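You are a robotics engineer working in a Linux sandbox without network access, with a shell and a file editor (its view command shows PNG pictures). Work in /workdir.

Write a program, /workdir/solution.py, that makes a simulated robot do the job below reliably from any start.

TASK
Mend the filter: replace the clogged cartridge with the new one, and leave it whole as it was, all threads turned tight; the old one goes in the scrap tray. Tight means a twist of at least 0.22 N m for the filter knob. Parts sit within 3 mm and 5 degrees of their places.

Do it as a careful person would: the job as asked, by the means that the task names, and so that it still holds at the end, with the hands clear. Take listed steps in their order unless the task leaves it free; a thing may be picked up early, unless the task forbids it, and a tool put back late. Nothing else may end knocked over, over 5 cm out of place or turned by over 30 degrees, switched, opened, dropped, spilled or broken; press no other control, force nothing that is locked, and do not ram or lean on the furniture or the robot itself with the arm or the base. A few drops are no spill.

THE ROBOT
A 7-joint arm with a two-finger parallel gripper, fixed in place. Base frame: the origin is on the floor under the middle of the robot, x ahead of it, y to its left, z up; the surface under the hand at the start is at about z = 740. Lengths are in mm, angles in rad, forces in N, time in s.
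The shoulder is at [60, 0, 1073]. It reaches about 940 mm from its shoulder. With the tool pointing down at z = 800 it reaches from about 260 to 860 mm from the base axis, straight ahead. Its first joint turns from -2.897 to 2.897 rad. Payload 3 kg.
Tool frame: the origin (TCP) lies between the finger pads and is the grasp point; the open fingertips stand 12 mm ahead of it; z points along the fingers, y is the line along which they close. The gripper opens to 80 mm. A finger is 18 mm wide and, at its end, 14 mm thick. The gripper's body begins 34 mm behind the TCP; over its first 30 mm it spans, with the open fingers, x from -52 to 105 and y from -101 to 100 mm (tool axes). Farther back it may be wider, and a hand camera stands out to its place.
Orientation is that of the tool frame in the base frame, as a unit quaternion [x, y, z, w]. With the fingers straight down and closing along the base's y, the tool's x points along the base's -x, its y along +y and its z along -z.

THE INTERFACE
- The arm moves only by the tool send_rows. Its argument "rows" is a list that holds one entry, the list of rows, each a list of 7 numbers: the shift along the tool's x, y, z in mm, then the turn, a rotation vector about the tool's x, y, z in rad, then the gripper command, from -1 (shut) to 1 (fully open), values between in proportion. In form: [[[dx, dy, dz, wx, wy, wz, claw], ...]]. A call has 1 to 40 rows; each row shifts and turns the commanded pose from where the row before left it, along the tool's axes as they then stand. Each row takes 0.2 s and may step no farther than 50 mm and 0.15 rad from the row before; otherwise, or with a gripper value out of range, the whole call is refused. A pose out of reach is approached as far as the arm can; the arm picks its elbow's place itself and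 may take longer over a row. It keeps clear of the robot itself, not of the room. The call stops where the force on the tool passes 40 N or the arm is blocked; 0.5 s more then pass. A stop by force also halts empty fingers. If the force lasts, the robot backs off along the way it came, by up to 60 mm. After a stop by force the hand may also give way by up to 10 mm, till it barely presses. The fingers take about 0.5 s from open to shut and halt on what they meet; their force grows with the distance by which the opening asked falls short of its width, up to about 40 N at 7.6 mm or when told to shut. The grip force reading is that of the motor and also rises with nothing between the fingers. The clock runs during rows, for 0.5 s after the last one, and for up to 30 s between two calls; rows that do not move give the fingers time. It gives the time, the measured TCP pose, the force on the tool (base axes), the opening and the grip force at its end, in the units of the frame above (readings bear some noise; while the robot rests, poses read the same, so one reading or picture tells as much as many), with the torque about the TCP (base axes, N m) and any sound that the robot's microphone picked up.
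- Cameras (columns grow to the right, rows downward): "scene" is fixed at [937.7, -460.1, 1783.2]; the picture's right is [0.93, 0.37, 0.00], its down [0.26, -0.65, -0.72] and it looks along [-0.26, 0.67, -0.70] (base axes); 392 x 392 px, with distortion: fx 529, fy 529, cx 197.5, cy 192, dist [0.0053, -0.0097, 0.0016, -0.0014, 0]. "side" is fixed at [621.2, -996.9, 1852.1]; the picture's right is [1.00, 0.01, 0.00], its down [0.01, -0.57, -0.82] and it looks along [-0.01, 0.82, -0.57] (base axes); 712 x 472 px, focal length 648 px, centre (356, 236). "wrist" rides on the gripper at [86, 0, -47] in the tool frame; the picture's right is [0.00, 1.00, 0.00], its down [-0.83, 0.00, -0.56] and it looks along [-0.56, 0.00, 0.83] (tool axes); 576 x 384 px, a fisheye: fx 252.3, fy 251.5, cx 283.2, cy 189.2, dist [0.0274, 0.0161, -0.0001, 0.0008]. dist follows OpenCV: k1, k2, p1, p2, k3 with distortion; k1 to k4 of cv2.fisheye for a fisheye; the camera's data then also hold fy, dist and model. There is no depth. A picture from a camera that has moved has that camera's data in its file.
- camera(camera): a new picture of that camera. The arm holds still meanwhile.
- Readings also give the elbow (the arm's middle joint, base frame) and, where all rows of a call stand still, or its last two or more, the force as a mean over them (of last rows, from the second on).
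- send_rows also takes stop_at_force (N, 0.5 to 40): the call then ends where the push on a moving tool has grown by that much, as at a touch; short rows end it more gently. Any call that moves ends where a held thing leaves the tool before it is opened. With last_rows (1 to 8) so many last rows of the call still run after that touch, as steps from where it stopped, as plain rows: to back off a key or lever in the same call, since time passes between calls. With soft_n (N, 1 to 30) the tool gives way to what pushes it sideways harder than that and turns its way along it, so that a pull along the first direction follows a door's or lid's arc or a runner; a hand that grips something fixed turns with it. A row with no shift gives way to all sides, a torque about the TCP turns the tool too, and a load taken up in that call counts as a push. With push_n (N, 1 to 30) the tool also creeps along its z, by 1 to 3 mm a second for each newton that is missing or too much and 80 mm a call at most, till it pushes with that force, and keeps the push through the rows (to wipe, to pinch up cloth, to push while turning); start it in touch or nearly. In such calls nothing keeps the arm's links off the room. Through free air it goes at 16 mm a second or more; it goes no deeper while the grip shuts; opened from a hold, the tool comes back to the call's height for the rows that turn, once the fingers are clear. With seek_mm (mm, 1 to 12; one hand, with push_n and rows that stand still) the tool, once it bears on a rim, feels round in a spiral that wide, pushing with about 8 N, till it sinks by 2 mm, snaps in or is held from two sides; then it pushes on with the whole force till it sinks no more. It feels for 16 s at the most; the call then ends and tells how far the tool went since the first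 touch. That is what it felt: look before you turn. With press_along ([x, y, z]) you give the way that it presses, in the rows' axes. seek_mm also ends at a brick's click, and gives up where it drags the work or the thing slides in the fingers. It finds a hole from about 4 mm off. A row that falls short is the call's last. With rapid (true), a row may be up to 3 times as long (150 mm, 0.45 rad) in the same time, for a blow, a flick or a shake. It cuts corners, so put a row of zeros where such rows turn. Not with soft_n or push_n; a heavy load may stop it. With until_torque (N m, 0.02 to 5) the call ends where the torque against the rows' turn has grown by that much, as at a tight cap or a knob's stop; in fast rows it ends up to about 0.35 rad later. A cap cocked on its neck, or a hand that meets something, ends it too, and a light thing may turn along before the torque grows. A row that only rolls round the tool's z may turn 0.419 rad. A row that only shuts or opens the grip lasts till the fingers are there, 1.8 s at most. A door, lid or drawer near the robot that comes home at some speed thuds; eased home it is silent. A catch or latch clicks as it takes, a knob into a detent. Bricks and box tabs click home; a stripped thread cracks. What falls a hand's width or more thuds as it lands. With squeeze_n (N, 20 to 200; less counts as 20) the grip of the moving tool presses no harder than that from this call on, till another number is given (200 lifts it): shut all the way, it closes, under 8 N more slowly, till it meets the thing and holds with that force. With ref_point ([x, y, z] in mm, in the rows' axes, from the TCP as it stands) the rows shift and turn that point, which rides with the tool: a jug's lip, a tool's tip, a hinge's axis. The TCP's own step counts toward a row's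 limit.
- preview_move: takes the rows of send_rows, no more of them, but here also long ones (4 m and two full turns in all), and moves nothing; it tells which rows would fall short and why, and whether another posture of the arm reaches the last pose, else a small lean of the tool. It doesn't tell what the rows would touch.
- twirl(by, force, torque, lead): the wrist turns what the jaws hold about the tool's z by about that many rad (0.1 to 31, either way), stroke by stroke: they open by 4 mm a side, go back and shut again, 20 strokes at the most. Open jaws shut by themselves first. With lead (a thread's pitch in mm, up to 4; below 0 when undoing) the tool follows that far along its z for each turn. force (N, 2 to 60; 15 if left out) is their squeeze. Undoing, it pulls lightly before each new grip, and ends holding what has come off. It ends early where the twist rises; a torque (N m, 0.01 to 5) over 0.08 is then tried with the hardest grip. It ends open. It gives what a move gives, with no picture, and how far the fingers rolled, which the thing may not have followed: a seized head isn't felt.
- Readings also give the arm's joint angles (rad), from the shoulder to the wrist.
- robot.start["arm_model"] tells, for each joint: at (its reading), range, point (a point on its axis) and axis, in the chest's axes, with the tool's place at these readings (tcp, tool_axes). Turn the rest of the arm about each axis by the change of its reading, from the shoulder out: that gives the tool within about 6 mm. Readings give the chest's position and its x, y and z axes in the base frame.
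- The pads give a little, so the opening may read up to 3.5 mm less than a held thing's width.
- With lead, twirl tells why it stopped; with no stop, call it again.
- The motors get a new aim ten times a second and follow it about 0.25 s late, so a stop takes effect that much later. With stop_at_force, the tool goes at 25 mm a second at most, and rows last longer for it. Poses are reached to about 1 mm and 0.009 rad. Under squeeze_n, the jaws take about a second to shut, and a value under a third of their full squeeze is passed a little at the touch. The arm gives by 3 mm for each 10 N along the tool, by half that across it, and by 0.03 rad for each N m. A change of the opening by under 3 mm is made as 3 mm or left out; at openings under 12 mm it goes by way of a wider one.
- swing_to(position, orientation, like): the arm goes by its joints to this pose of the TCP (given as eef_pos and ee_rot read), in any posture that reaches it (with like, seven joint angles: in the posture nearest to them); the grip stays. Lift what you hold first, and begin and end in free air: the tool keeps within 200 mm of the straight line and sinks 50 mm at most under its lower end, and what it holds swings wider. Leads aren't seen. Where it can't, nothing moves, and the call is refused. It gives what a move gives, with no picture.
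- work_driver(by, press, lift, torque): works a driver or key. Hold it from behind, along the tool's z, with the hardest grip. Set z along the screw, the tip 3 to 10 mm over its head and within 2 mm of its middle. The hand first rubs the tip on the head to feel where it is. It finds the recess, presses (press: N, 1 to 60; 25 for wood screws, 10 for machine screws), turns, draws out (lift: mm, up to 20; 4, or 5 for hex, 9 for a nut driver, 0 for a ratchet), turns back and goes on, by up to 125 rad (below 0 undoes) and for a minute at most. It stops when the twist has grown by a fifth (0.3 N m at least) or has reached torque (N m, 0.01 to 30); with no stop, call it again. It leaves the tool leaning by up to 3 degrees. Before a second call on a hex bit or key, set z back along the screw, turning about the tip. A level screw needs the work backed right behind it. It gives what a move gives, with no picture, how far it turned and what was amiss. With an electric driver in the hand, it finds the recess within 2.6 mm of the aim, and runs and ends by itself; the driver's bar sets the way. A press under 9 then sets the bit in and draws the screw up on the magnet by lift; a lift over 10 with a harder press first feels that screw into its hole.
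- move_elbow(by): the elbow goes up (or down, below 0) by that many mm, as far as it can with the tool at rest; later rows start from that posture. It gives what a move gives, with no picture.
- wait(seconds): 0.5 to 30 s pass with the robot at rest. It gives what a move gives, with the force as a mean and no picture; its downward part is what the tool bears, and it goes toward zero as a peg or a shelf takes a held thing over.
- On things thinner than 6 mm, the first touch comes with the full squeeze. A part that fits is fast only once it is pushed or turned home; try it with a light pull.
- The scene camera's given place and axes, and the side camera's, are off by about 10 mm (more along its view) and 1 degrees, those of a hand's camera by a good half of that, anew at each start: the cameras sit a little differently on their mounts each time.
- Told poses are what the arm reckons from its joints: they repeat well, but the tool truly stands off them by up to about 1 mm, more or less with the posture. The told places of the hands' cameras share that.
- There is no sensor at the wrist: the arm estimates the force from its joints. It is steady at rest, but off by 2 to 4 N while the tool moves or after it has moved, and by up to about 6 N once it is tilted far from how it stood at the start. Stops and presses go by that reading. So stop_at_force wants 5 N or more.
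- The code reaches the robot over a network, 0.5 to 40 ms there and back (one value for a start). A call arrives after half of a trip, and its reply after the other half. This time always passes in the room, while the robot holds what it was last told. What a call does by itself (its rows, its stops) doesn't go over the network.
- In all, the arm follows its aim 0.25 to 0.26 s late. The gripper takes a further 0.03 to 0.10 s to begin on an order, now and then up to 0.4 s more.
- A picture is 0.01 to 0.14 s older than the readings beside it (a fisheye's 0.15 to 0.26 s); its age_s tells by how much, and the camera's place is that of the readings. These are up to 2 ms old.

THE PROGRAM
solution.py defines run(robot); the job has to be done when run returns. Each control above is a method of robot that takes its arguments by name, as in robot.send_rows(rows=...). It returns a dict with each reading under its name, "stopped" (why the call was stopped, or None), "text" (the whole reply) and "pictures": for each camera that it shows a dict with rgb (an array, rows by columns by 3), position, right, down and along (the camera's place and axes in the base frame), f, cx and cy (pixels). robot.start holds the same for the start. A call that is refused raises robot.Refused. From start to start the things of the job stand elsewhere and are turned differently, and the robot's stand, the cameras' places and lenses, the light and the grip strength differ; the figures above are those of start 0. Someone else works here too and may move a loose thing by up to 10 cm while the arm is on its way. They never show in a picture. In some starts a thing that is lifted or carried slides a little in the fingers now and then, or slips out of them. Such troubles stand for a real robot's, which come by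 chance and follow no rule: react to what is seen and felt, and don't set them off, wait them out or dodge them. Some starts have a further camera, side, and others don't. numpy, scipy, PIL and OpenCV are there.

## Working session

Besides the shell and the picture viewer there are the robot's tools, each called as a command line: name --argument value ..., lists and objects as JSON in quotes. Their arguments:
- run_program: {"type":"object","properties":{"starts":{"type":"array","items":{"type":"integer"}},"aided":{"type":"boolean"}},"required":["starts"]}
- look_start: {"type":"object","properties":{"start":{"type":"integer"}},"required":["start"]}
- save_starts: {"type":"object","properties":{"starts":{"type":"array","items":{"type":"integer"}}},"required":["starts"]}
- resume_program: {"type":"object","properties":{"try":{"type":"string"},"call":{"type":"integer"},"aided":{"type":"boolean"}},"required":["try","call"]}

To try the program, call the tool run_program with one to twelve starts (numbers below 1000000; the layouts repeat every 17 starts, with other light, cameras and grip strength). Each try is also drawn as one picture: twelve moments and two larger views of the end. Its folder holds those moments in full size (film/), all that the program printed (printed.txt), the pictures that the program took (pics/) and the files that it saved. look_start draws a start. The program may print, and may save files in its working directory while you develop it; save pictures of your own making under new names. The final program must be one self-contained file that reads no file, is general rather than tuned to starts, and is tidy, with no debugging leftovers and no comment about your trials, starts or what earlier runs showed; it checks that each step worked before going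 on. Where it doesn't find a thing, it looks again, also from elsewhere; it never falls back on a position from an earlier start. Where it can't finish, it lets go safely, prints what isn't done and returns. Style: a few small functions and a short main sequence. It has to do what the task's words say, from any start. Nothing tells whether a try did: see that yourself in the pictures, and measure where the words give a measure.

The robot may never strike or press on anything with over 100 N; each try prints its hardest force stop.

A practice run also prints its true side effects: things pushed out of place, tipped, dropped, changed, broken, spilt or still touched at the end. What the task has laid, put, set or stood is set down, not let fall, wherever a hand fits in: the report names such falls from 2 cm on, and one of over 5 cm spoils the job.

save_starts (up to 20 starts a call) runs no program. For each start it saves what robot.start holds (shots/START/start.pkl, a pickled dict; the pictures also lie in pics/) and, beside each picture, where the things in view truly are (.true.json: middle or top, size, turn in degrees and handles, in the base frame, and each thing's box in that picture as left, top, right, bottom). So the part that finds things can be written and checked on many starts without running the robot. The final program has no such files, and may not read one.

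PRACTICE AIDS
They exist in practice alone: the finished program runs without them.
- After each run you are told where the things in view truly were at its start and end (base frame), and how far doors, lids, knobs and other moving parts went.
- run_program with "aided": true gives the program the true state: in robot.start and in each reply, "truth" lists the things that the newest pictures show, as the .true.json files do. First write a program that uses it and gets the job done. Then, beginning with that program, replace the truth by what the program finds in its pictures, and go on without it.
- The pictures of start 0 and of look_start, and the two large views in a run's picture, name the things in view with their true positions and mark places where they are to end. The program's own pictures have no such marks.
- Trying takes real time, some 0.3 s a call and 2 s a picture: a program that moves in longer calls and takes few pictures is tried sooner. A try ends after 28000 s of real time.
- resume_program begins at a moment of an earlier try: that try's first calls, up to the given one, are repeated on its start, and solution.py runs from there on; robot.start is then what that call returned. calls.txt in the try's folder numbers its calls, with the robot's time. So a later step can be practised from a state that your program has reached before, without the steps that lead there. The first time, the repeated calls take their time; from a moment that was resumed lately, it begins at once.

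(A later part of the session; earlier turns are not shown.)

```bash
cd /workdir/dev && cat p3_arm.py; cat shim.py; cat build.sh
```

```text
# ---------------------------------------------------------------- moving

class Arm:
    """Moves the hand, keeps its latest readings, and notices when a held part is lost."""

    def __init__(self, robot):
        self.robot = robot
        self.claw = 1.0
        self.hold = None
        self.mount = np.zeros(6)
        self.read(robot.start)

    def read(self, reply):
        self.pos = np.array(reply["eef_pos"], float)
        self.axes = Rotation.from_quat(reply["ee_rot"]).as_matrix()
        self.gap, self.stopped = reply["finger_gap"], reply["stopped"] or ""
        self.force, self.twist = np.array(reply["wrist_force"]), reply["wrist_torque"][2]
        self.lean = lean_toward(-self.axes[:, 2])
        left = Rotation.from_rotvec(-self.lean).apply(self.axes[:, 1])
        yaw = np.arctan2(-left[0], left[1])
        wound = azimuth(self.pos) - reply["joint angles"][6]
        self.yaw = yaw + 2 * np.pi * np.round((wound - yaw) / (2 * np.pi))
        self.tilt = self.lean @ lean_of(yaw, 1)
        if self.hold and (self.gap < self.hold.part.width - 9 or "left the tool" in self.stopped):
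            part = self.hold.part
            part.top, part.up = at(self.held_top(), TABLE + part.height), self.held_up()
            part.doubt()
            self.hold = None
            raise Trouble(f"the {part.name} slipped out of the fingers")

    def pose(self):
        return Pose(self.pos, self.yaw, self.tilt)

    def held_top(self):
        return self.pos + self.axes @ self.hold.offset

    def held_up(self):
        fallen = self.tilt - self.hold.tilt
        return UP if abs(fallen) < 0.3 else np.cos(fallen) * UP - np.sin(fallen) * heading(self.yaw)

    def send(self, rows, **options):
        for first in range(0, len(rows), 40):
            batch = [[*map(float, row), self.claw] for row in rows[first:first + 40]]
            self.read(self.robot.send_rows(rows=[batch], **options))
            if self.stopped:
                break

    def rows_through(self, poses, step):
        """Rows that lead straight from each pose to the next."""
        pos, yaw, lean, axes, rows = self.pos, self.yaw, self.lean, self.axes, []
        for pose in poses:
            shift, spin, swing = pose.pos - pos, pose.yaw - yaw, pose.lean - lean
            turn = np.hypot(spin, np.linalg.norm(swing))
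            count = int(np.ceil(max(np.linalg.norm(shift) / step, turn / 0.1, 1)))
            for share in np.arange(1, count + 1) / count:
                after = tool_axes(yaw + share * spin, lean + share * swing)
                rows.append([*(shift @ axes / count),
                             *Rotation.from_matrix(axes.T @ after).as_rotvec()])
                axes = after
            pos, yaw, lean = pose.pos, pose.yaw, pose.lean
        return rows

    def turn_to(self, pose):
        return np.hypot(pose.yaw - self.yaw, np.linalg.norm(pose.lean - self.lean))

    def move(self, pose, via=(), within=3.0):
        """Go to a pose through free air."""
        for _ in range(3):
            self.send(self.rows_through([*via, pose], 12 if self.hold else 30) + [STILL] * 3)
            error, via = np.linalg.norm(pose.pos - self.pos) + 60 * self.turn_to(pose), ()
            if error < within or self.stopped:
                break
        if error > 8:
            raise Trouble(f"the arm fell short of a pose ({self.stopped or 'out of reach'})")

    def rise(self, z=TRAVEL):
        if self.pos[2] < z - 3:
            self.move(self.pose().at(z), within=6)

    def travel(self, pose):
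        """Go to a pose by way of the height that clears everything, and feel the way down."""
        if apart(self.pos, pose.pos) > 6 or self.turn_to(pose) > 0.1:
            self.rise()
            if pose.pos[2] < TRAVEL:
                self.move(pose.at(TRAVEL), within=6)
        if pose.pos[2] < self.pos[2] - 10 and self.lower(pose, pose.pos[2], step=5):
            raise Trouble("the hand met something on its way down")
        self.move(pose)

    def lower(self, pose, lowest, expected=None, step=3):
        """Go down under pose to the height lowest or to a touch, and tell whether it touched.
        A light touch that comes higher than expected only counts once it repeats."""
        before = np.inf
        for _ in range(5):
            self.send(self.rows_through([pose.at(lowest)], step), stop_at_force=TOUCH)
            if not self.stopped:
                return False
            if (before - self.pos[2] < 1 or np.linalg.norm(self.force) > 2 * TOUCH
                    or expected and self.pos[2] < expected + 2):
                break
            before = self.pos[2]
        return True

    def feel_in(self):
        """Feel round for the rod under a held part that bears on it; tells whether it went on."""
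        self.send([STILL] * 4, push_n=8, seek_mm=5, press_along=(-UP @ self.axes).tolist())
        return "it sank" in self.stopped

    def open(self, gap):
        self.hold, self.claw = None, min(gap / 40 - 1, 1.0)
        self.send([STILL] * 2)

    def shut(self, squeeze):
        self.claw = -1.0
        self.send([STILL] * 2, squeeze_n=squeeze)

    def twirl(self, **options):
        reply = self.robot.twirl(force=30, **options)
        self.read(reply)
        return reply["fingers rolled"]

    def look(self, camera="wrist"):
        picture = self.robot.camera(camera=camera)["pictures"][camera]
        return View(picture, self.mount if camera == "wrist" else np.zeros(6))


BODY = np.concatenate([
    [(x, y, z) for x in (-32, -11, 11, 32) for y in np.linspace(-101, 101, 11) for z in (-34, -64)],
    [(x, y, z) for x, z in ((-53, -45), (-53, -70), (50, -45), (70, -45), (97, -50), (110, -69))
     for y in (-24, 0, 24)],
    arc(60, -95), arc(75, -130), arc(85, -168, count=16), arc(100, -207, count=16)])
WRIST = np.r_[arc(100, -30), arc(50, -65)]
UPPER_ARM, FOREARM = 327, 393


def wrist_of(pose):
    """The middle of the arm's wrist with the hand in this pose, and by how much the hand is then
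    bent down from the forearm."""
    tool = pose.axes[:, 2]
    flange = pose.pos - 207 * tool
    ahead = heading(azimuth(flange))
    slope = np.arctan2(-tool[2], tool @ ahead)
    wrist = flange - 88 * (np.sin(slope) * ahead + np.cos(slope) * UP)
    far, low = apart(wrist, SHOULDER), SHOULDER[2] - wrist[2]
    span = np.hypot(far, low)
    corner = np.arccos(min((FOREARM ** 2 - UPPER_ARM ** 2 + span ** 2) / (2 * FOREARM * span), 1))
    return wrist, slope - np.arctan2(low, far) - corner - 0.21


def hand_points(pose, gap):
    """Points on the fingers, the gripper's body, its camera and the wrist."""
    fingers = [(x, side * (gap / 2 + out), z) for x in (-9, 9) for side in (-1, 1)
               for out, z in ((0, 12), (14, 12), (22, -8), (34, -26))]
    return np.r_[pose.pos + np.r_[fingers, BODY] @ pose.axes.T, wrist_of(pose)[0] + WRIST]


def above_table(pose):
    """Whether the hand in this pose keeps off the table."""
    return pose.pos[2] > TABLE + 15 and (pose.pos[2] + BODY @ pose.axes[2]).min() > TABLE + 3


def grips(part, tilts):
    """The ways to grasp a part, as (cost, pose, hold). A fallen part is to be turned toward
    upright as far as the table lets the hand go, or else just to be laid in the open. If the hand
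    comes askew to a lying part, the closing fingers swing it into line."""
    yaws = azimuth(part.top) + TURNS
    ways = [(yaw, 0) for yaw in yaws]
    if abs(part.up[2]) < 0.9:
        along = np.arctan2(part.up[1], part.up[0]) + np.pi * np.arange(-3, 4)
        ways = [(yaw + skew, skew) for yaw, skew in product(along, SKEWS)
                if yaws[0] <= yaw + skew <= yaws[-1]
                and (part.width + 18 * abs(np.sin(skew))) / np.cos(skew) < 72]
    depths = [part.depth] + ([] if part.upright else [part.height / 2, part.height - 12])
    for depth, (yaw, skew), tilt in product(depths, ways, tilts):
        pose, up = Pose(part.top - depth * part.up, yaw, tilt), turned(part.up, skew)
        top, fallen = pose.pos + depth * up, np.arctan2(-up @ heading(yaw), up[2])
        short = max(TABLE + 15.5 - pose.pos[2], 0) / np.cos(tilt)
        pose.pos = pose.pos - short * pose.axes[:, 2]
        hold = Hold(part, (top - pose.pos) @ pose.axes, tilt - fallen)
        if short > 7 or not above_table(pose) or hold.points()[:, 2].min() < -32:
            continue
        for most in np.radians([90, 80, 0]):
            hold.turn = fallen - np.clip(fallen, -most, most)
            if part.upright or above_table(hold.resting(at(part.top, TABLE), yaw)):
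                break
        cost = strain(tilt) + strain(hold.tilt + hold.turn) + 4 * abs(hold.turn) + 8 * abs(skew)
        yield cost, pose, hold


def strain(tilt):
    """The cost of tilting the hand; its camera's side is the more bulky."""
    return (abs(tilt) + tilt ** 2 / 2) * (1.2 if tilt > 0 else 0.8)


def reach_margin(pose):
    """How far the pose is inside what the arm can reach without bending its wrist far back."""
    tool = pose.axes[:, 2]
    flange = pose.pos - 207 * tool - SHOULDER
    across = np.linalg.norm(np.cross(flange, tool))
    return min(710 - np.hypot(across - 88, flange @ tool), np.hypot(*flange[:2]) - 240,
               80 * (wrist_of(pose)[1] + 0.42))


class Bench:
    """What is known of the work place."""

    def __init__(self, arm):
        self.arm = arm
        self.knob = Part("knob", KNOB, LYING_KNOB, 37, 22, 6, KNOB_TOP)
        self.housing = Part("housing", LID, LYING_HOUSING, 58, 108, 8, LID_TOP)
        self.old = Part("clogged cartridge", OLD_CAP, LYING_OLD, 44, 98, 6, SEAT + 98)
        self.new = Part("new cartridge", NEW_CAP, LYING_NEW, 44, 98, 6, SEAT + 98)
        self.stack = [self.old, self.housing, self.knob]
        self.axis = self.spout = self.table = self.tray = None
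        self.wound = 0.0           # rad by which the knob has been screwed back on
        self.bad_spots = []        # where a part could not be set down
        self.random, self.variety = np.random.default_rng(0), 0.0

    def loose_parts(self):
        return [part for part in (self.knob, self.housing, self.old, self.new)
                if part.top is not None and part not in self.stack]

    def obstacles(self, handled):
        """Upright cylinders (x, y, top, radius) around all known things but the handled part."""
        posts = [(*at(self.axis, RING_TOP), 62), (*at(self.axis, ROD_TOP), 4)]
        posts += [(*at(self.axis + r * self.spout, TABLE + z + 7), 9) for r, z in SPOUT]
        posts += [(*point, 3) for point in self.tray]
        for part in self.stack + self.loose_parts():
            top = at(self.axis, part.home) if part in self.stack else part.top
            ends = np.linspace(top, top - part.height * part.up, 3)
            ends[:, 2] += 0 if part.upright else part.width / 2
            posts += [(*end, part.width / 2) for end in ends if part is not handled]
        return np.array(posts)

    def in_sight(self, part, view, places):
        """At which of these places the view could show the part on the table, past other things.
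        The knob is not looked for in the clutter, where many things resemble it."""
        least_room = -5 if part is self.knob else -40
        seen = (self.table.before(places) > 5) & (self.table.room_at(places) > least_room)
        for x, y, z, radius in self.obstacles(part):
            if radius > 15:
                foot = np.array([x, y, 0])
                seen &= ~behind(places - foot, view.pos - foot, radius + 3, TABLE, z)
        return seen

    def choose(self, part, options):
        """Of the options (cost, pose, ...) the one that leaves the hand most at ease.
        Only where nothing else fits may it overhang clutter, or a board that leans away."""
        posts, best, least = self.obstacles(part), None, np.inf
        for cost, pose, *rest in options:
            points, others = hand_points(pose, part.opening), posts[apart(posts, pose.pos) > 15]
            gaps = np.maximum(apart(points[:, None], others) - others[:, 3],
                              points[:, 2:] - others[:, 2])
            before, above = self.table.before(points), points[:, 2] - TABLE
            room = min(gaps.min(), (before + 0.5 * above).min(),
                       reach_margin(pose) + 10, reach_margin(pose.at(TRAVEL)) + 10)
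            cluttered = (self.table.room_at(points) < 8) & (above < CLUTTER)
            cost += (max(18 - room, 0) / 8 + np.clip(10 - before.min(), 0, 30) / 10
                     + cluttered.sum() / 8 + abs(pose.yaw - azimuth(pose.pos)) / 8
                     + self.random.random() * self.variety)
            if room > 2 and cost < least:
                best, least = (pose, *rest), cost
        if best is None:
            raise Trouble(f"there is no room for the hand with the {part.name}")
        return best

    def low_way(self, goal):
        """Poses that take the held part over goal, no higher than it takes to clear everything,
        so that it would not fall far."""
        arm, start = self.arm, self.arm.pose()
        posts = self.obstacles(arm.hold.part)
        count = int(max(apart(start.pos, goal.pos) / 14, arm.turn_to(goal) / 0.09)) + 2
        ends = [np.r_[at(pose.pos, 0), pose.yaw, pose.tilt] for pose in (start, goal)]
        way, heights = [Pose(x[:3], *x[3:]) for x in np.linspace(*ends, count)], []
        for pose in way:
            points = np.r_[pose.pos + arm.hold.points() @ pose.axes.T, hand_points(pose, arm.gap)]
            over = apart(points[:, None], posts) < posts[:, 3] + CLEAR
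            ground = np.max([np.where(over, posts[:, 2], TABLE).max(1),
                             TABLE + CLUTTER * (self.table.room_at(points) < CLEAR),
                             TABLE + 2 * (CLEAR - self.table.before(points))], 0)
            heights.append(min((ground + CLEAR - points[:, 2]).max(), TRAVEL))
        heights[-1] = max(heights[-1], goal.pos[2] + CLEAR)
        return [pose.at(z) for pose, z in zip(way, ndimage.maximum_filter1d(heights, 3))]

    def viewpoint(self, point, z):
        """An upright pose at height z from which the wrist camera sees point."""
        pos = at(SHOULDER, z) + heading(azimuth(point)) * np.clip(apart(point, SHOULDER), 330, 775)
        if self.table:
            pos -= self.table.behind * max(130 - self.table.before(pos), 0)
        return Pose(pos, azimuth(point))

    def free_spot(self, part):
        """A near place on the bare table, with room for the hand all round, to stand a part on."""
        cells, posts = self.table.cells, self.obstacles(part)
        room = np.min([self.table.room, self.table.before(cells) - 60,
                       apart(cells, self.tray.mean(0)) - 70,
                       (apart(cells[:, :, None], posts) - posts[:, 3]).min(-1),
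                       *(apart(cells, place) + 50 for place in self.bad_spots)], 0)
        room[np.abs(apart(cells, SHOULDER) - 540) > 200] = 0
        worth = np.minimum(room, 110) - (apart(cells, self.axis) + apart(cells, self.arm.pos)) / 20
        return cells.reshape(-1, 3)[worth.argmax()]


# ======== development shim ========
import pickle as _pk, traceback as _tb, time as _time, builtins as _bi
_log=open('log.txt','w')
def _w(*a):
    _bi.print(*a,file=_log); _log.flush()
def print(*a):
    _bi.print(*a); _w('PRINT',*a)
np.set_printoptions(precision=2,suppress=True,linewidth=200)
_SH={'filter knob':'K','clear filter housing':'H','clogged cartridge':'O','cartridge':'N','scrap tray':'T'}
class _Proxy:
    def __init__(s,r): s.r=r; s.start=r.start; s.Refused=r.Refused; s.n=0; s.last=r.start
    def __getattr__(s,name):
        f=getattr(s.r,name)
        def g(**kw):
            s.n+=1
            try: r=f(**kw)
            except s.Refused as e: _w('REFUSED',name,e); raise
            o={k:v for k,v in kw.items() if k!='rows'}
            if 'rows' in kw: R=np.array(kw['rows'][0]); o=f"{len(R)}r {R[:,:3].sum(0).round(1)} c{R[-1,6]:.2f} {o or ''}"
            if name=='preview_move': _w('  #%d preview'%s.n,r['text']); return r
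            extra=[l for l in r['text'].split('\n') if not l.startswith(('mean force','t:','eef_pos','ee_rot','wrist_','finger_','joint','elbow','chest','truth')) and l.strip() and name!='camera' and (r['stopped'] or '~~')[:20] not in l]
            if name=='camera': _w('  #%d'%s.n,'camera',kw['camera'])
            else: s.last=r; _w('  #%d'%s.n,name[:4],o,'t%.1f'%r['t'],r['eef_pos'],'F',r['wrist_force'],'Tz',r['wrist_torque'][2],'gap',r['finger_gap'],'STOP '+r['stopped'].replace('the force on the tool changed by as much as was asked','touch').split('; the commanded')[0][:150] if r['stopped'] else '',' | '.join(extra)[:300])
            if name=='camera':
                pic=r['pictures'][kw['camera']]
                _pk.dump(dict(pic=pic,truth=r.get('truth'),p=np.array(s.last['eef_pos']),R=Rotation.from_quat(s.last['ee_rot']).as_matrix(),gap=s.last['finger_gap'],mount=_B[0].arm.mount if _B else np.zeros(6)),open('c%03d.pkl'%s.n,'wb'))
                if r.get('truth'): _w('     TRUE',' '.join('%s%s y%s t%s'%(_SH[t['name']],t['centre'],t.get('yaw'),t.get('tilt')) for t in r['truth'] if t['name'] in _SH and 'centre' in t))
            return r
        return g
_B=[]
def _dump():
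    b=_B[0]; parts={k:getattr(b,k) for k in ('knob','housing','old','new')}; name=lambda p:[k for k,v in parts.items() if v is p][0]; h=b.arm.hold
    _pk.dump(dict(parts={k:{a:x for a,x in p.__dict__.items() if a not in('shape','lying')} for k,p in parts.items()},stack=[name(p) for p in b.stack],axis=b.axis,spout=b.spout,tray=b.tray,wound=b.wound,
        table=b.table and b.table.__dict__,mount=b.arm.mount,claw=b.arm.claw,hold=h and (name(h.part),h.offset,h.tilt,h.turn)),open('state%03d.st'%b.arm.robot.n,'wb'))
def _restore(robot,f):
    d=_pk.load(open(f,'rb')); b=Bench(Arm(_Proxy(robot)))
    for k,p in d['parts'].items(): getattr(b,k).__dict__.update(p)
    b.stack=[getattr(b,k) for k in d['stack']]; b.axis,b.spout,b.tray=d['axis'],d['spout'],d['tray']
    b.wound=d.get('wound',0.0); b.table=TableMap.__new__(TableMap); b.table.__dict__.update(d['table']); b.arm.mount=d['mount']; b.arm.claw=d['claw']
    if d['hold']: b.arm.hold=Hold(getattr(b,d['hold'][0]),*d['hold'][1:])
    return b
def _short(x):
    if isinstance(x,(Part,)): return x.name
    if isinstance(x,Shape): return [k for k,v in globals().items() if v is x][0]
    if isinstance(x,list) and x and isinstance(x[0],Pose): return ' '.join('%.0f'%(p.pos[2]-740) for p in x)
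    if isinstance(x,Hold): return 'Hold(%s %s tilt %.0f turn %.0f)'%(x.part.name,x.offset.round(1),np.degrees(x.tilt),np.degrees(x.turn))
    if isinstance(x,(Bench,Arm,View,list)) or callable(x) or hasattr(x,'__next__'): return '.'
    if isinstance(x,np.ndarray) and x.shape==(40,3): return 'rim%s'%x.mean(0).round(1)
    if isinstance(x,np.ndarray) and x.size>8: return '[..]'
    if isinstance(x,Pose): return 'Pose(%s yaw-az %.0f tilt %.0f)'%(x.pos.round(1),np.degrees(x.yaw-azimuth(x.pos)),np.degrees(x.tilt))
    if isinstance(x,tuple): return '('+','.join(_short(y) for y in x)+')'
    return str(x)
def _wrap(f,enter=False,after=None):
    import functools
    @functools.wraps(f)
    def g(*a,**k):
        if enter: _w('>>',f.__name__,*[_short(x) for x in a]); _dump()
        r=f(*a,**k)
        if not enter: _w('   =',f.__name__,*[_short(x) for x in a],'->',_short(r),after(*a) if after else '')
        return r
    return g
for _n in 'survey take_off scrap put_on screw_on screw_down tighten unscrew free_hand park put_on_rod stand grasp right_knob look_down_on make_room'.split():
    if _n in globals(): globals()[_n]=_wrap(globals()[_n],True)
for _n in 'calibrate spot_tray spout_heading spot_on_rod spot_on_table spot_lying spot_dropped_knob find_filter'.split():
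    if _n in globals(): globals()[_n]=_wrap(globals()[_n])
find_filter=_wrap(find_filter.__wrapped__,after=lambda b,*a:b.axis)
check_hold=_wrap(check_hold,after=lambda arm,*a:'offset %s tilt %.1f'%(arm.hold.offset,np.degrees(arm.hold.tilt)))
Bench.choose=_wrap(Bench.choose); Bench.low_way=_wrap(Bench.low_way,after=lambda b,g:''); Bench.free_spot=_wrap(Bench.free_spot)
_init=Bench.__init__
def _i(s,arm): _init(s,arm); _B.append(s)
Bench.__init__=_i
_run=run
def run(robot):
    t=_time.time()
    try: _run(_Proxy(robot))
    except Exception: _w(_tb.format_exc()); raise
    finally: _w('real %.0f s, cpu %.0f'%(_time.time()-t,_time.process_time()))
#!/bin/bash
cd /workdir/dev
cat p1_head.py p2_vision.py p3_arm.py p4_job.py > final.py
if [ "$1" = final ]; then cp final.py ../solution.py; else cat final.py shim.py $2 > ../solution.py; fi
python -c "compile(open('/workdir/solution.py').read(),'s','exec')"; wc -l final.py
```

```bash
cd /workdir/dev && python sum.py 029; cat rec.py; cat ed.py; cat t24.py; cat t14.py; cat t0.py
```

```text
029_start5007 real 948 s, cpu 9 twists [0.16, 0.2, 0.3, 0.31, 0.49]
   tak-knob:-0.1,-6.0/0.9 tak-hous:0.4,-8.9/0.4 scr-clog:-1.4,-6.4/-0.5 put-new:0.5,-7.3/1.1 put-hous:1.7,-8.3/0.6 put-knob:0.8,-6.4/0.1
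029_start5011 real 1024 s, cpu 11 twists [0.23, 0.36, 0.51]
   tak-knob:0.0,-6.1/-0.1 tak-hous:0.3,-8.3/0.5 scr-clog:0.6,-7.9/0.6 put-new:0.2,-7.1/1.4 put-hous:0.2,-7.8/0.6 put-knob:-0.2,-6.2/-0.5
   #79 send 40r [109.8  96.8  -7.2] c-1.00  t315.0 [739.2, 265.1, 919.5] F [0.5, 1.0, 0.6] Tz -0.2 gap 0.0 STOP stopped in row 5: the held thing left the tool
  PRINT Trying to scrap the clogged cartridge: the clogged cartridge slipped out of the fingers
   #114 send 40r [ 55.1 153.9 -58.7] c-1.00  t380.6 [745.6, 25.8, 898.4] F [0.4, 0.5, 0.3] Tz -0.13 gap 0.0 STOP stopped in row 6: the held thing left the tool
  PRINT Trying to fit the new cartridge: the new cartridge slipped out of the fingers
029_start70001 real 1064 s, cpu 15 twists [0.26, 0.31, 0.31, 0.38, 0.52]
   tak-knob:-0.1,-6.1/0.3 tak-hous:-0.4,-7.1/0.4 scr-clog:0.0,-5.8/1.2 put-new:-2.8,6.7/5.0 put-new:-4.6,-3.9/50.0 put-new:-0.1,-6.8/0.3 put-hous:-0.2,-7.1/-0.1 put-knob:0.1,-5.9/-0.0
   #100 send 40r [ 168.1   80.3 -162.1] c-1.00  t366.4 [622.4, 303.6, 946.6] F [-2.2, -2.0, -0.3] Tz 0.19 gap 0.0 STOP stopped in row 18: the held thing left the tool heard: thud
  PRINT Trying to fit the new cartridge: the new cartridge slipped out of the fingers
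   >> grasp . new cartridge Hold(new cartridge [ 5.2 -0.  -3. ] tilt -60 turn 0)
   #118 send 40r [ -64.    35.4 -111.6] c-1.00  t406.5 [663.2, 146.1, 807.5] F [-0.1, -1.0, -1.8] Tz 0.09 gap 0.0 STOP stopped in row 4: the held thing left the tool
  PRINT Trying to fit the new cartridge: the new cartridge slipped out of the fingers
   >> make_room . new cartridge
   >> grasp . new cartridge Hold(new cartridge [-4.6  0.  -3.9] tilt 50 turn 0)
029_start70002 real 958 s, cpu 9 twists [0.34, 0.43]
   tak-knob:0.1,-6.1/0.0 tak-hous:0.2,-8.3/0.1 scr-clog:0.2,-6.4/0.4 put-new:0.3,-6.5/0.6 put-hous:-1.8,-8.8/14.6 put-hous:-1.4,-9.2/14.8 put-knob:0.3,-5.7/0.4
   seek put-hous STOP stopped in row 4: it sank and bears again, or is held from two sides the tool went since the first touch: [-1.0, -0.4, -17.2]
029_start70003 real 1085 s, cpu 13 twists [0.37, 0.25, 0.35, 0.22, 0.55]
   tak-knob:-0.0,-6.2/0.2 tak-hous:0.4,-8.4/0.2 scr-clog:-5.9,-1.0/80.0 scr-clog:0.6,-6.7/0.3 put-new:-2.9,-6.8/20.7 put-hous:0.2,-8.7/0.2 put-knob:-0.0,-6.5/0.3
   #79 send 40r [ 95.3 127.4 -28.3] c-1.00  t326.7 [227.5, 584.3, 893.2] F [0.5, 0.2, 1.9] Tz 0.03 gap 22.8 STOP stopped in row 40: the held thing left the tool
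  PRINT Trying to scrap the clogged cartridge: the clogged cartridge slipped out of the fingers
   >> grasp . clogged cartridge Hold(clogged cartridge [-5.9  0.  -1. ] tilt 80 turn -10)
029_start70004 real 968 s, cpu 10 twists [0.2, 0.37, 0.31, 0.2, 0.36, 0.34, 0.35, 0.23, 0.27, 0.58]
   tak-knob:0.0,-6.1/-0.3 tak-hous:-0.9,-9.0/0.2 scr-clog:0.5,-5.6/0.4 put-new:-0.6,-7.2/11.0 put-hous:0.2,-8.1/-0.0 put-knob:-0.5,-6.0/-0.1
029_start70005 real 1120 s, cpu 16 twists [0.04, 0.21, 0.29, 0.26, 0.5, 0.38]
   tak-knob:-0.1,-6.1/-0.1 tak-hous:0.6,-7.8/-0.1 scr-clog:0.8,-6.2/0.4 put-new:-0.4,-8.7/0.5 put-new:3.0,-1.5/-73.8 put-new:0.4,-7.4/1.1 put-hous:0.3,-8.9/0.3 put-knob:0.3,-5.5/5.0
   #78 send 2r [0. 0. 0.] c-1.00 {'squeeze_n': 30} t317.5 [740.0, 264.0, 856.7] F [-0.4, 0.3, 0.1] Tz 0.06 gap 42.6 STOP stopped in row 1: the force on the tool passed its limit at 40 N (the readings are from after the stop
   #100 send 40r [  68.3   95.6 -161.1] c-1.00  t367.3 [807.8, 122.7, 918.4] F [-0.5, 0.4, 0.7] Tz -0.07 gap 0.0 STOP stopped in row 8: the held thing left the tool stops so far: 1, the hardest at 40 N
  PRINT Trying to fit the new cartridge: the new cartridge slipped out of the fingers
   #113 send 40r [ 108.5   48.2 -160.5] c-1.00  t391.2 [808.1, 122.3, 894.7] F [-0.5, 0.8, 0.1] Tz -0.15 gap 0.0 STOP stopped in row 6: the held thing left the tool stops so far: 1, the hardest at 40 N
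  PRINT Trying to fit the new cartridge: the new cartridge slipped out of the fingers
   >> make_room . new cartridge
   >> grasp . new cartridge Hold(new cartridge [ 5.8  0.  -1.6] tilt -75 turn 0)
   #218 send 39r [-168.9   32.6 -160.4] c-1.00  t629.0 [668.0, 222.0, 851.8] F [-0.2, 1.0, -0.1] Tz -0.1 gap 0.0 STOP stopped in row 21: the held thing left the tool heard: thud | stops so far: 1, the hardest at 40 N
  PRINT Trying to screw the knob on: the knob slipped out of the fingers
   >> right_knob . knob
029_start70006 real 1071 s, cpu 17 twists [0.1, 0.14, 0.41, 0.51]
   tak-knob:0.0,-6.0/-0.3 tak-hous:1.4,-9.0/-0.1 scr-clog:1.4,-6.6/0.6 put-new:-0.2,-6.8/5.7 put-hous:-95.6,8.4/95.0 put-hous:6.8,-2.8/-75.9 put-hous:0.5,-9.0/0.2 put-knob:0.5,-6.2/-0.1
  PRINT Trying to put the housing on: the housing is not to be seen
   >> grasp . housing Hold(housing [-95.6  -0.    8.4] tilt 95 turn -90)
   >> grasp . housing Hold(housing [ 7.7 -0.  -2.1] tilt -75 turn 0)
029_start70007 real 987 s, cpu 52 twists []
   tak-knob:-8.2,11.9/14.8
   #41 send 36r [-152.8  -75.1  136.4] c-1.00  t240.5 [368.1, 517.7, 917.7] F [-0.5, 0.5, -1.2] Tz -0.1 gap 15.6 STOP stopped in row 7: the held thing left the tool
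  PRINT Trying to take the knob off: the knob slipped out of the fingers
  PRINT Trying to take the knob off: the knob does not stay in view
   >> make_room . knob
  PRINT Trying to take the knob off: the knob does not stay in view
   >> make_room . knob
  PRINT Trying to take the knob off: the knob does not stay in view
   >> make_room . knob
  PRINT Trying to take the knob off: the knob does not stay in view
   >> make_room . knob
  PRINT Trying to take the knob off: the knob does not stay in view
   >> make_room . knob
  PRINT Trying to take the knob off: the knob is not to be seen
   >> make_room . knob
  PRINT Trying to take the knob off: the knob is not to be seen
   >> make_room . knob
  PRINT Trying to take the knob off: the knob is not to be seen
   >> make_room . knob
  PRINT Trying to take the knob off: the knob is not to be seen
  PRINT Not done: take the knob off, take the housing off, scrap the clogged cartridge, fit the new cartridge, put the housing on, screw the knob on, see that the clogged cartridge is still in the tray
029_start70008 real 888 s, cpu 9 twists [0.05, 0.21, 0.45, 0.37]
   tak-knob:-0.0,-6.1/0.1 tak-hous:0.1,-8.1/-0.5 scr-clog:0.7,-7.2/0.3 put-new:-1.7,-7.5/15.5 put-hous:0.3,-8.1/0.1 put-knob:0.1,-5.2/0.1
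029_start70009 real 1069 s, cpu 13 twists [0.21, 0.25, 0.46, 0.53]
   tak-knob:0.0,-6.1/-0.3 tak-hous:0.3,-8.3/-0.0 scr-clog:-86.0,0.0/90.0 scr-clog:48.3,-8.5/-80.0 scr-clog:0.6,-6.3/0.3 put-new:3.3,-6.3/-19.4 put-hous:-0.4,-7.3/-0.1 put-knob:0.1,-6.0/0.0
   #80 send 40r [ 56.3 157.5 -48. ] c-1.00  t328.1 [687.0, 292.2, 947.1] F [0.4, 0.9, 0.4] Tz 0.0 gap 23.7 STOP stopped in row 37: the held thing left the tool heard: thud
  PRINT Trying to scrap the clogged cartridge: the clogged cartridge slipped out of the fingers
   >> grasp . clogged cartridge Hold(clogged cartridge [-86.   0.   0.] tilt 90 turn -90)
   >> grasp . clogged cartridge Hold(clogged cartridge [48.3 -0.  -8.5] tilt -80 turn 10)
029_start70010 real 1103 s, cpu 12 twists [0.22, 0.21, 0.33, 0.49]
   tak-knob:0.1,-6.0/-0.2 tak-hous:0.3,-8.1/-0.1 scr-clog:-0.4,-5.8/-0.0 scr-clog:-1.0,-5.9/-0.2 put-new:2.1,-6.0/-19.2 put-hous:0.5,-8.3/-0.0 put-knob:-0.3,-5.6/-0.3 put-knob:-0.3,-5.6/-0.3 put-knob:-0.3,-5.6/-0.3 put-knob:-0.3,-5.6/-0.3 put-knob:-0.3,-5.6/-0.3 put-knob:0.2,-5.6/0.0
   seek put-knob   #157 send 4r [0. 0. 0.] c-1.00 {'push_n': 8, 'seek_mm': 5, 'press_along': [-0.0023932732213537604, 0.0015088026830273706, 0.9999959978708673]} t511.2 [703.7, 301.3, 900.6] F [-5.1, -1.4, 8.8] Tz 0.08 gap 37.0  the tool went since the first touch: [-0.1, -0.1, -0.4]
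   seek put-knob   #161 send 4r [0. 0. 0.] c-1.00 {'push_n': 8, 'seek_mm': 5, 'press_along': [-0.003475362200090132, -0.0028118657938624586, 0.9999900075842437]} t530.7 [710.9, 304.2, 902.2] F [-8.5, -2.4, 8.7] Tz 0.02 gap 37.0  the tool went since the first touch: [7.3, 2.9, 1.6]
   seek put-knob   #165 send 4r [0. 0. 0.] c-1.00 {'push_n': 8, 'seek_mm': 5, 'press_along': [-0.009742172504468497, -0.002260504092412608, 0.999949988847513]} t550.0 [710.3, 302.2, 899.7] F [-10.4, -3.5, 11.0] Tz -0.06 gap 37.0  the tool went since the first touch: [-0.3, -1.5, -2.0]
  PRINT Trying to screw the knob on: the knob does not go down on the rod
   >> right_knob . knob
import sys,re
L=open('/workdir/runs/%s/log.txt'%sys.argv[1]).read().split('\n'); key=sys.argv[2]; on=False; last=''; n=0
for l in L:
    if l.startswith('INJECT') or 'slipped' in l: on=True
    if not on: continue
    if 'TRUE' in l:
        m=re.search(key+r'\[[^]]*\] y\S+ t\S+',l); s=m and m[0].replace('.0','')
        if s and s!=last: print('    T',s); last=s
    elif re.match(r'INJECT|PRINT|>> (right_knob|grasp|make|stand|take|put|scrap|screw)',l) or re.search('= (spot_on_table|choose)',l) or ('STOP' in l and 'twir' not in l) or 'squeeze' in l:
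        l=re.sub(r'\s+',' ',l.replace('= spot_on_table .','see').replace("{'stop_at_force': 7}",'').replace('= choose .','ch')); print(l[:170]); n+=1
    if n>int(sys.argv[3]): break
H='/workdir/dev/p1_head.py'; V='/workdir/dev/p2_vision.py'; A='/workdir/dev/p3_arm.py'; J='/workdir/dev/p4_job.py'; S='/workdir/dev/shim.py'
def sub(f,a,b):
    p=open(f).read(); assert p.count(a)==1,(f,a,p.count(a)); open(f,'w').write(p.replace(a,b))
def between(f,a,b,new):
    p=open(f).read(); assert p.count(a)==1,(f,a,p.count(a)); i=p.index(a); j=p.index(b,i+1) if b else len(p); open(f,'w').write(p[:i]+new+p[j:])
__name__='x'; exec(open('/workdir/dev/t14.py').read())
ims=[]
for d,n in (('028_start5007',140),('028_start5011',133),('028_start5011',136)):
    v=ld(d+'/c%03d.pkl'%n); st=[f for f in sorted(glob.glob('/workdir/runs/'+d+'/state*')) if int(f[-6:-3])<n][-1]; b=restore(st)
    K=at(v.T['filter knob'],762)
    places = likely(v, KNOB, area(at(v.pos, TABLE + 22), 330)); places=places[b.in_sight(b.knob,v,places)]
    print(d,n,K,b.knob.top,shares(v,KNOB,K,UP))
    for s,r in spot(v,KNOB,places,0.3):
        pose,share=fit(v,KNOB,r,(5,5,0,0,0)); print('  ',round(s,2),r,round(share,2),pose,b.table.room_at(r[None]))
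    ims+= [bgr(v),grey(v.colour['black']),cv2.resize(np.hstack([zoomto(v,bgr(v),K,45),zoomto(v,grey(v.colour['black']),K,45)]),(576,384))]
save(ims,3,0.9)
exec(open('/workdir/dev/t0.py').read())
import re
_sl=spot_lying
def spot_lying(*a):
    global S; r=_sl(*a); S=r[0]; return r
class R: pass
def restore(f):
    d=pickle.load(open(f,'rb')); b=Bench(None)
    for k,p in d['parts'].items(): getattr(b,k).__dict__.update(p)
    b.stack=[getattr(b,k) for k in d['stack']]; b.axis,b.spout,b.tray=d['axis'],d['spout'],d['tray']
    b.table=TableMap.__new__(TableMap); b.table.__dict__.update(d['table']); return b
if __name__=='__main__':
  for d in sorted(glob.glob('/workdir/runs/018*')):
    t=open(d+'/log.txt').read()
    for n in re.findall(r'#(\d+) camera',t[t.find('EXP'):]) if 'EXP' in t else []:
        v=ld(d+'/c%03d.pkl'%int(n)); k=v.TT.get('filter knob'); b=restore(sorted(glob.glob(d+'/state*'))[-1]); S=0
        b.knob.up=0*UP; b.stack=[b.old,b.housing]; b.knob.top=b.axis
        r=spot_on_table(b,b.knob,v)
        print(d.split('_')[1],n,'z%.0f'%(v.pos[2]-740),k and (k['centre'],k['tilt']),'->',r and ((r[0]-(r[1] if r[1].any() else UP)*11).round(),r[1]),'%.2f'%S)
import pickle,glob,json,time,sys
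exec(open('/workdir/dev/final.py').read())
sys.path.insert(0,'/workdir/dev'); from mont import tile
np.set_printoptions(precision=1,suppress=True,linewidth=200)
def ld(f):
    d=pickle.load(open(f if f.startswith('/') else '/workdir/runs/'+f,'rb')); v=View(d['pic'],d.get('mount',np.zeros(6)) if d['pic'].get('model')=='fisheye' else np.zeros(6)); v.d=d
    v.T={t['name']:np.array(t['centre']) for t in d['truth'] or [] if 'centre' in t}; v.TT={t['name']:t for t in d['truth'] or [] if 'centre' in t}; return v
def save(ims,cols=3,sc=1): cv2.imwrite('/workdir/dev/v.png',tile(ims,cols,int(576*sc),int(384*sc)))
def bgr(v): return np.ascontiguousarray(v.d['pic']['rgb'][:,:,::-1])
def grey(m): return np.repeat((m*255).astype(np.uint8)[...,None],3,2)
def zoomto(v,im,c,h=75,n=300):
    u=v.project(np.array(c,float)); r=np.linalg.norm(v.project(np.array(c,float)+h*v.axes[:,0])-u); k=n/2/r
    return cv2.warpAffine(im,np.array([[k,0,n/2-u[0]*k],[0,k,n/2-u[1]*k]]),(n,n),flags=cv2.INTER_CUBIC)
def sheet(ims,c):
    ims=list(ims)
    while len(ims)%c: ims.append(ims[0]*0)
    cv2.imwrite('/workdir/dev/v.png',np.vstack([np.hstack(ims[i:i+c]) for i in range(0,len(ims),c)]))
def shares(v,shape,top,up):
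    return [round(float(mark_scores(v,Shape(shape.profile,[m]),np.array([top],float),up)[0]),2) for m in shape.marks]
```

```bash
cd /workdir/dev && cut -c1-260 ../runs/029_start70007/log.txt | sed -n '25,110p'; ls ../runs/029_start70007 | head -80
```

```text
     TRUE N[588.0, 543.0, 789.0] y37.0 t0 H[385.0, 548.0, 818.0] y-45.0 t0 K[385.0, 548.0, 883.0] y-45.0 t0 O[385.0, 548.0, 813.0] y-45.0 t0 T[144.0, 606.0, 752.0] y-21.0 t0
  #17 send 17r [18.7 55.8  0.3] c1.00  t19.8 [374.2, 542.7, 940.4] F [-0.6, 1.0, -2.1] Tz -0.08 gap 80.0  
  #18 camera wrist
     TRUE N[588.0, 543.0, 789.0] y37.0 t0 H[385.0, 548.0, 818.0] y-45.0 t0 K[385.0, 548.0, 883.0] y-45.0 t0 O[385.0, 548.0, 813.0] y-45.0 t0 T[144.0, 606.0, 752.0] y-21.0 t0
  #19 send 33r [ 0.5 -0.1  0.4] c1.00  t27.0 [374.3, 542.3, 940.5] F [0.7, 0.9, -2.3] Tz 0.06 gap 80.0  
  #20 camera wrist
     TRUE N[588.0, 543.0, 789.0] y37.0 t0 H[385.0, 548.0, 818.0] y-45.0 t0 K[385.0, 548.0, 883.0] y-45.0 t0 O[385.0, 548.0, 813.0] y-45.0 t0 T[144.0, 606.0, 752.0] y-21.0 t0
  #21 send 18r [-0.3  0.2  0.5] c1.00  t31.1 [374.1, 542.6, 940.5] F [1.1, -0.2, -1.8] Tz -0.04 gap 80.0  
  #22 camera wrist
     TRUE N[588.0, 543.0, 789.0] y37.0 t0 H[385.0, 548.0, 818.0] y-45.0 t0 K[385.0, 548.0, 883.0] y-45.0 t0 O[385.0, 548.0, 813.0] y-45.0 t0 T[144.0, 606.0, 752.0] y-21.0 t0
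   = calibrate . . -> ([-3.96  7.5   1.99 -0.01 -0.02 -0.  ],[385.83 548.5  872.  ],0.9896103896103896) 
   = spout_heading . [385.83 548.5  872.  ] -> [ 0.98 -0.17  0.  ] 
  #23 send 6r [ -0.4   0.3 -67.5] c1.00  t33.1 [373.6, 542.1, 1007.7] F [-0.6, 0.0, -1.3] Tz -0.07 gap 80.0  
  #24 send 35r [   0.6  101.6 -122.1] c1.00  t40.6 [299.0, 401.9, 1129.0] F [0.1, 0.4, -2.0] Tz -0.05 gap 80.0  
  #25 camera wrist
     TRUE N[588.0, 543.0, 789.0] y37.0 t0 H[385.0, 548.0, 818.0] y-45.0 t0 K[385.0, 548.0, 883.0] y-45.0 t0 O[385.0, 548.0, 813.0] y-45.0 t0
   = spot_tray . [385.83 548.5  872.  ] 520 -> rim[148.  605.6 765. ] 
>> take_off . knob
  #26 send 40r [-162.2   -0.   115.4] c1.00 {'stop_at_force': 7} t49.5 [383.2, 543.7, 1013.8] F [0.8, 0.1, -1.8] Tz -0.12 gap 80.0  
  #27 send 2r [-8.1  0.   5.8] c1.00 {'stop_at_force': 7} t50.4 [387.3, 550.5, 1007.9] F [0.9, 0.7, -1.7] Tz -0.07 gap 80.0  
  #28 send 4r [ 2.5  0.3 -0.1] c1.00  t51.7 [386.0, 548.9, 1008.0] F [1.5, 0.4, -1.3] Tz -0.06 gap 80.0  
  #29 camera wrist
     TRUE N[588.0, 543.0, 789.0] y37.0 t0 H[385.0, 548.0, 818.0] y-45.0 t0 K[385.0, 548.0, 883.0] y-45.0 t0 O[385.0, 548.0, 813.0] y-45.0 t0 T[144.0, 606.0, 752.0] y-21.0 t0
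   = spot_on_rod . knob . -> ([385.99 548.96 894.  ],[0. 0. 1.]) 
   = spot_tray . [147.98 605.64 765.  ] 220 -> rim[149.7 608.2 765. ] 
>> unscrew .
  #30 send 2r [0. 0. 0.] c0.48  t52.9 [386.0, 548.9, 1007.9] F [1.5, 0.4, -1.4] Tz -0.05 gap 59.0  
   = choose . knob . -> (Pose([386. 549. 888.] yaw-az 0 tilt 0),Hold(knob [-0.  0. -6.] tilt 0 turn 0)) 
  #31 send 13r [ 0.   0.  63.9] c0.48 {'stop_at_force': 7} t56.1 [385.7, 548.6, 944.5] F [0.1, -0.7, -2.1] Tz 0.03 gap 59.0  
  #32 send 4r [-0.5 -0.1  0.5] c0.48  t57.4 [385.5, 548.5, 944.2] F [-0.2, -0.7, -2.0] Tz 0.04 gap 59.0  
  #33 camera wrist
     TRUE N[588.0, 543.0, 789.0] y37.0 t0 H[385.0, 548.0, 818.0] y-45.0 t0 K[385.0, 548.0, 883.0] y-45.0 t0 O[385.0, 548.0, 813.0] y-45.0 t0 T[144.0, 606.0, 752.0] y-21.0 t0
   = spot_on_rod . knob . -> ([385.65 548.49 894.  ],[0. 0. 1.]) 
  #34 send 4r [-0.1 -0.1 21.2] c0.48  t58.8 [386.1, 548.6, 922.5] F [1.2, -0.7, -2.2] Tz -0.1 gap 59.0  
  #35 send 12r [ 0.3  0.3 34.5] c0.48 {'stop_at_force': 7} t61.7 [385.9, 548.7, 887.6] F [2.5, -0.3, -0.9] Tz 0.09 gap 59.0  
  #36 twir {'force': 30, 'by': -25, 'lead': -1.0} t128.4 [385.3, 548.8, 890.9] F [-0.7, 0.4, -1.8] Tz -0.03 gap 55.8  fingers rolled: -16.406 | strokes: 6
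  #37 twir {'force': 30, 'by': -25, 'lead': -1.0} t190.5 [385.3, 547.9, 892.8] F [0.7, 0.4, -2.5] Tz 0.03 gap 54.8  fingers rolled: -12.566 | strokes: 5
  #38 twir {'force': 30, 'by': -25, 'lead': -1.0} t236.3 [385.2, 548.2, 899.1] F [-0.9, -0.3, -1.4] Tz -0.04 gap 35.8 STOP it has come off its thread and is still held fingers rolled: -9.425 | strokes: 4
>> grasp . knob
  #39 send 2r [0. 0. 0.] c-1.00 {'squeeze_n': 30} t237.3 [385.2, 548.2, 899.0] F [-0.9, -0.2, -1.5] Tz -0.04 gap 35.8  
>> park .
   = free_spot . knob -> [297.83 400.5  740.  ] 
  #40 send 4r [ 0. -0. -9.] c-1.00  t238.7 [385.4, 548.4, 908.0] F [-2.8, 0.8, -2.3] Tz -0.1 gap 35.4  
   = choose . knob . -> (Pose([297.8 400.5 755.9] yaw-az 190 tilt -0)) 
   = low_way . Pose([297.8 400.5 755.9] yaw-az 190 tilt -0) -> 177 177 177 177 163 163 116 116 111 111 97 97 77 31 
  #41 send 36r [-152.8  -75.1  136.4] c-1.00  t240.5 [368.1, 517.7, 917.7] F [-0.5, 0.5, -1.2] Tz -0.1 gap 15.6 STOP stopped in row 7: the held thing left the tool 
PRINT Trying to take the knob off: the knob slipped out of the fingers
>> free_hand .
  #42 send 2r [0. 0. 0.] c-0.06  t241.6 [368.0, 517.8, 917.5] F [-0.4, 0.6, -1.9] Tz -0.13 gap 37.6  
  #43 send 7r [  1.    0.2 -90.5] c-0.06  t243.5 [367.7, 518.5, 1008.0] F [0.3, 0.5, -0.7] Tz -0.18 gap 37.6  
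>> take_off . knob
  #44 send 40r [ 0.3  0.4 -0. ] c-0.06  t252.0 [368.4, 517.9, 1008.0] F [-0.4, 0.4, -3.0] Tz -0.01 gap 37.6  
  #45 send 1r [0. 0. 0.] c-0.06  t252.7 [368.4, 518.0, 1008.0] F [-0.5, 0.3, -3.0] Tz -0.01 gap 37.6  
  #46 camera wrist
     TRUE N[588.0, 543.0, 789.0] y37.0 t0 H[385.0, 546.0, 818.0] y-45.0 t0 K[372.0, 528.0, 883.0] y-13.0 t0 O[385.0, 547.0, 813.0] y-45.0 t0 T[144.0, 606.0, 752.0] y-21.0 t0
   = spot_on_rod . knob . -> None 
   = spot_lying . LYING_KNOB [..] -> (0.26042248764277653,[572.48 541.38 758.5 ],[ 1. -0.  0.]) 
   = spot_dropped_knob . [..] [..] -> ([562.35 531.79 762.  ],[0. 0. 0.]) 
   = spot_on_table . knob . -> ([562.35 531.79 762.  ],[0. 0. 0.]) 
   = spot_tray . [149.74 608.2  765.  ] 220 -> rim[149.5 608.1 765. ] 
>> look_down_on . knob
  #47 send 9r [ -73.3 -138.1   -0.6] c-0.06  t255.5 [523.0, 495.6, 1008.5] F [0.1, 1.7, -0.6] Tz 0.03 gap 37.6  
  #48 send 16r [-0.6  0.2 78.5] c-0.06 {'stop_at_force': 7} t259.2 [522.7, 496.4, 930.0] F [0.3, -1.4, -2.8] Tz 0.1 gap 37.6  
  #49 send 4r [-0.4 -0.7  0. ] c-0.06  t260.5 [524.0, 496.1, 930.2] F [0.3, -0.5, -2.3] Tz 0.03 gap 37.6  
  #50 camera wrist
     TRUE N[588.0, 543.0, 789.0] y37.0 t0 H[385.0, 546.0, 818.0] y-45.0 t0 K[372.0, 528.0, 883.0] y-13.0 t0 O[385.0, 547.0, 813.0] y-45.0 t0 T[144.0, 606.0, 752.0] y-21.0 t0
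   = spot_dropped_knob . [..] [..] -> None 
   = spot_on_table . knob . -> None 
  #51 send 6r [  0.4  -1.  -77.8] c-0.06  t262.5 [524.6, 494.6, 1008.0] F [1.2, -0.7, -1.8] Tz -0.04 gap 37.6  
  #52 camera wrist
     TRUE N[588.0, 543.0, 789.0] y37.0 t0 H[385.0, 546.0, 818.0] y-45.0 t0 K[372.0, 528.0, 883.0] y-13.0 t0 O[385.0, 547.0, 813.0] y-45.0 t0
   = spot_dropped_knob . [..] [..] -> None 
   = spot_on_table . knob . -> None 
   = spot_tray . [149.53 608.06 765.  ] 220 -> None 
  #53 send 8r [117.2  -1.4 -39.7] c-0.06  t265.0 [445.7, 408.7, 1047.5] F [-0.2, -0.7, -2.6] Tz -0.03 gap 37.6  
  #54 camera wrist
     TRUE N[588.0, 543.0, 789.0] y37.0 t0 H[385.0, 546.0, 818.0] y-45.0 t0 K[372.0, 528.0, 883.0] y-13.0 t0 O[385.0, 547.0, 813.0] y-45.0 t0
   = spot_dropped_knob . [..] [..] -> None 
   = spot_on_table . knob . -> None 
   = spot_tray . [149.53 608.06 765.  ] 220 -> rim[150.5 606.9 765. ] 
  #55 send 10r [-139.6  155.9   -0.2] c-0.06  t267.9 [407.3, 615.1, 1047.9] F [0.5, 1.6, -3.0] Tz 0.08 gap 37.6  
  #56 camera wrist
     TRUE N[588.0, 543.0, 789.0] y37.0 t0 H[385.0, 546.0, 818.0] y-45.0 t0 K[372.0, 528.0, 883.0] y-13.0 t0 O[385.0, 547.0, 813.0] y-45.0 t0 T[144.0, 606.0, 752.0] y-21.0 t0
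   = spot_dropped_knob . [..] [..] -> None 
   = spot_on_table . knob . -> None 
   = spot_tray . [150.55 606.85 765.  ] 220 -> None 
c002.pkl
c003.pkl
c005.pkl
c008.pkl
c010.pkl
c012.pkl
c014.pkl
c016.pkl
c018.pkl
c020.pkl
c022.pkl
c025.pkl
c029.pkl
c033.pkl
c046.pkl
c050.pkl
c052.pkl
c054.pkl
c056.pkl
c058.pkl
c060.pkl
c062.pkl
c064.pkl
c066.pkl
c070.pkl
c072.pkl
c074.pkl
c076.pkl
c078.pkl
c080.pkl
c082.pkl
c084.pkl
c088.pkl
c090.pkl
c092.pkl
c096.pkl
c098.pkl
c100.pkl
c102.pkl
c104.pkl
c108.pkl
c110.pkl
c112.pkl
c116.pkl
c118.pkl
c120.pkl
c124.pkl
c126.pkl
c128.pkl
c132.pkl
c134.pkl
c136.pkl
c140.pkl
c145.pkl
c147.pkl
c149.pkl
c153.pkl
c155.pkl
c159.pkl
c162.pkl
c166.pkl
c168.pkl
c170.pkl
c174.pkl
c176.pkl
c178.pkl
c182.pkl
c184.pkl
c188.pkl
c191.pkl
c195.pkl
c197.pkl
c199.pkl
c201.pkl
c203.pkl
c205.pkl
c207.pkl
c209.pkl
c211.pkl
c214.pkl
```

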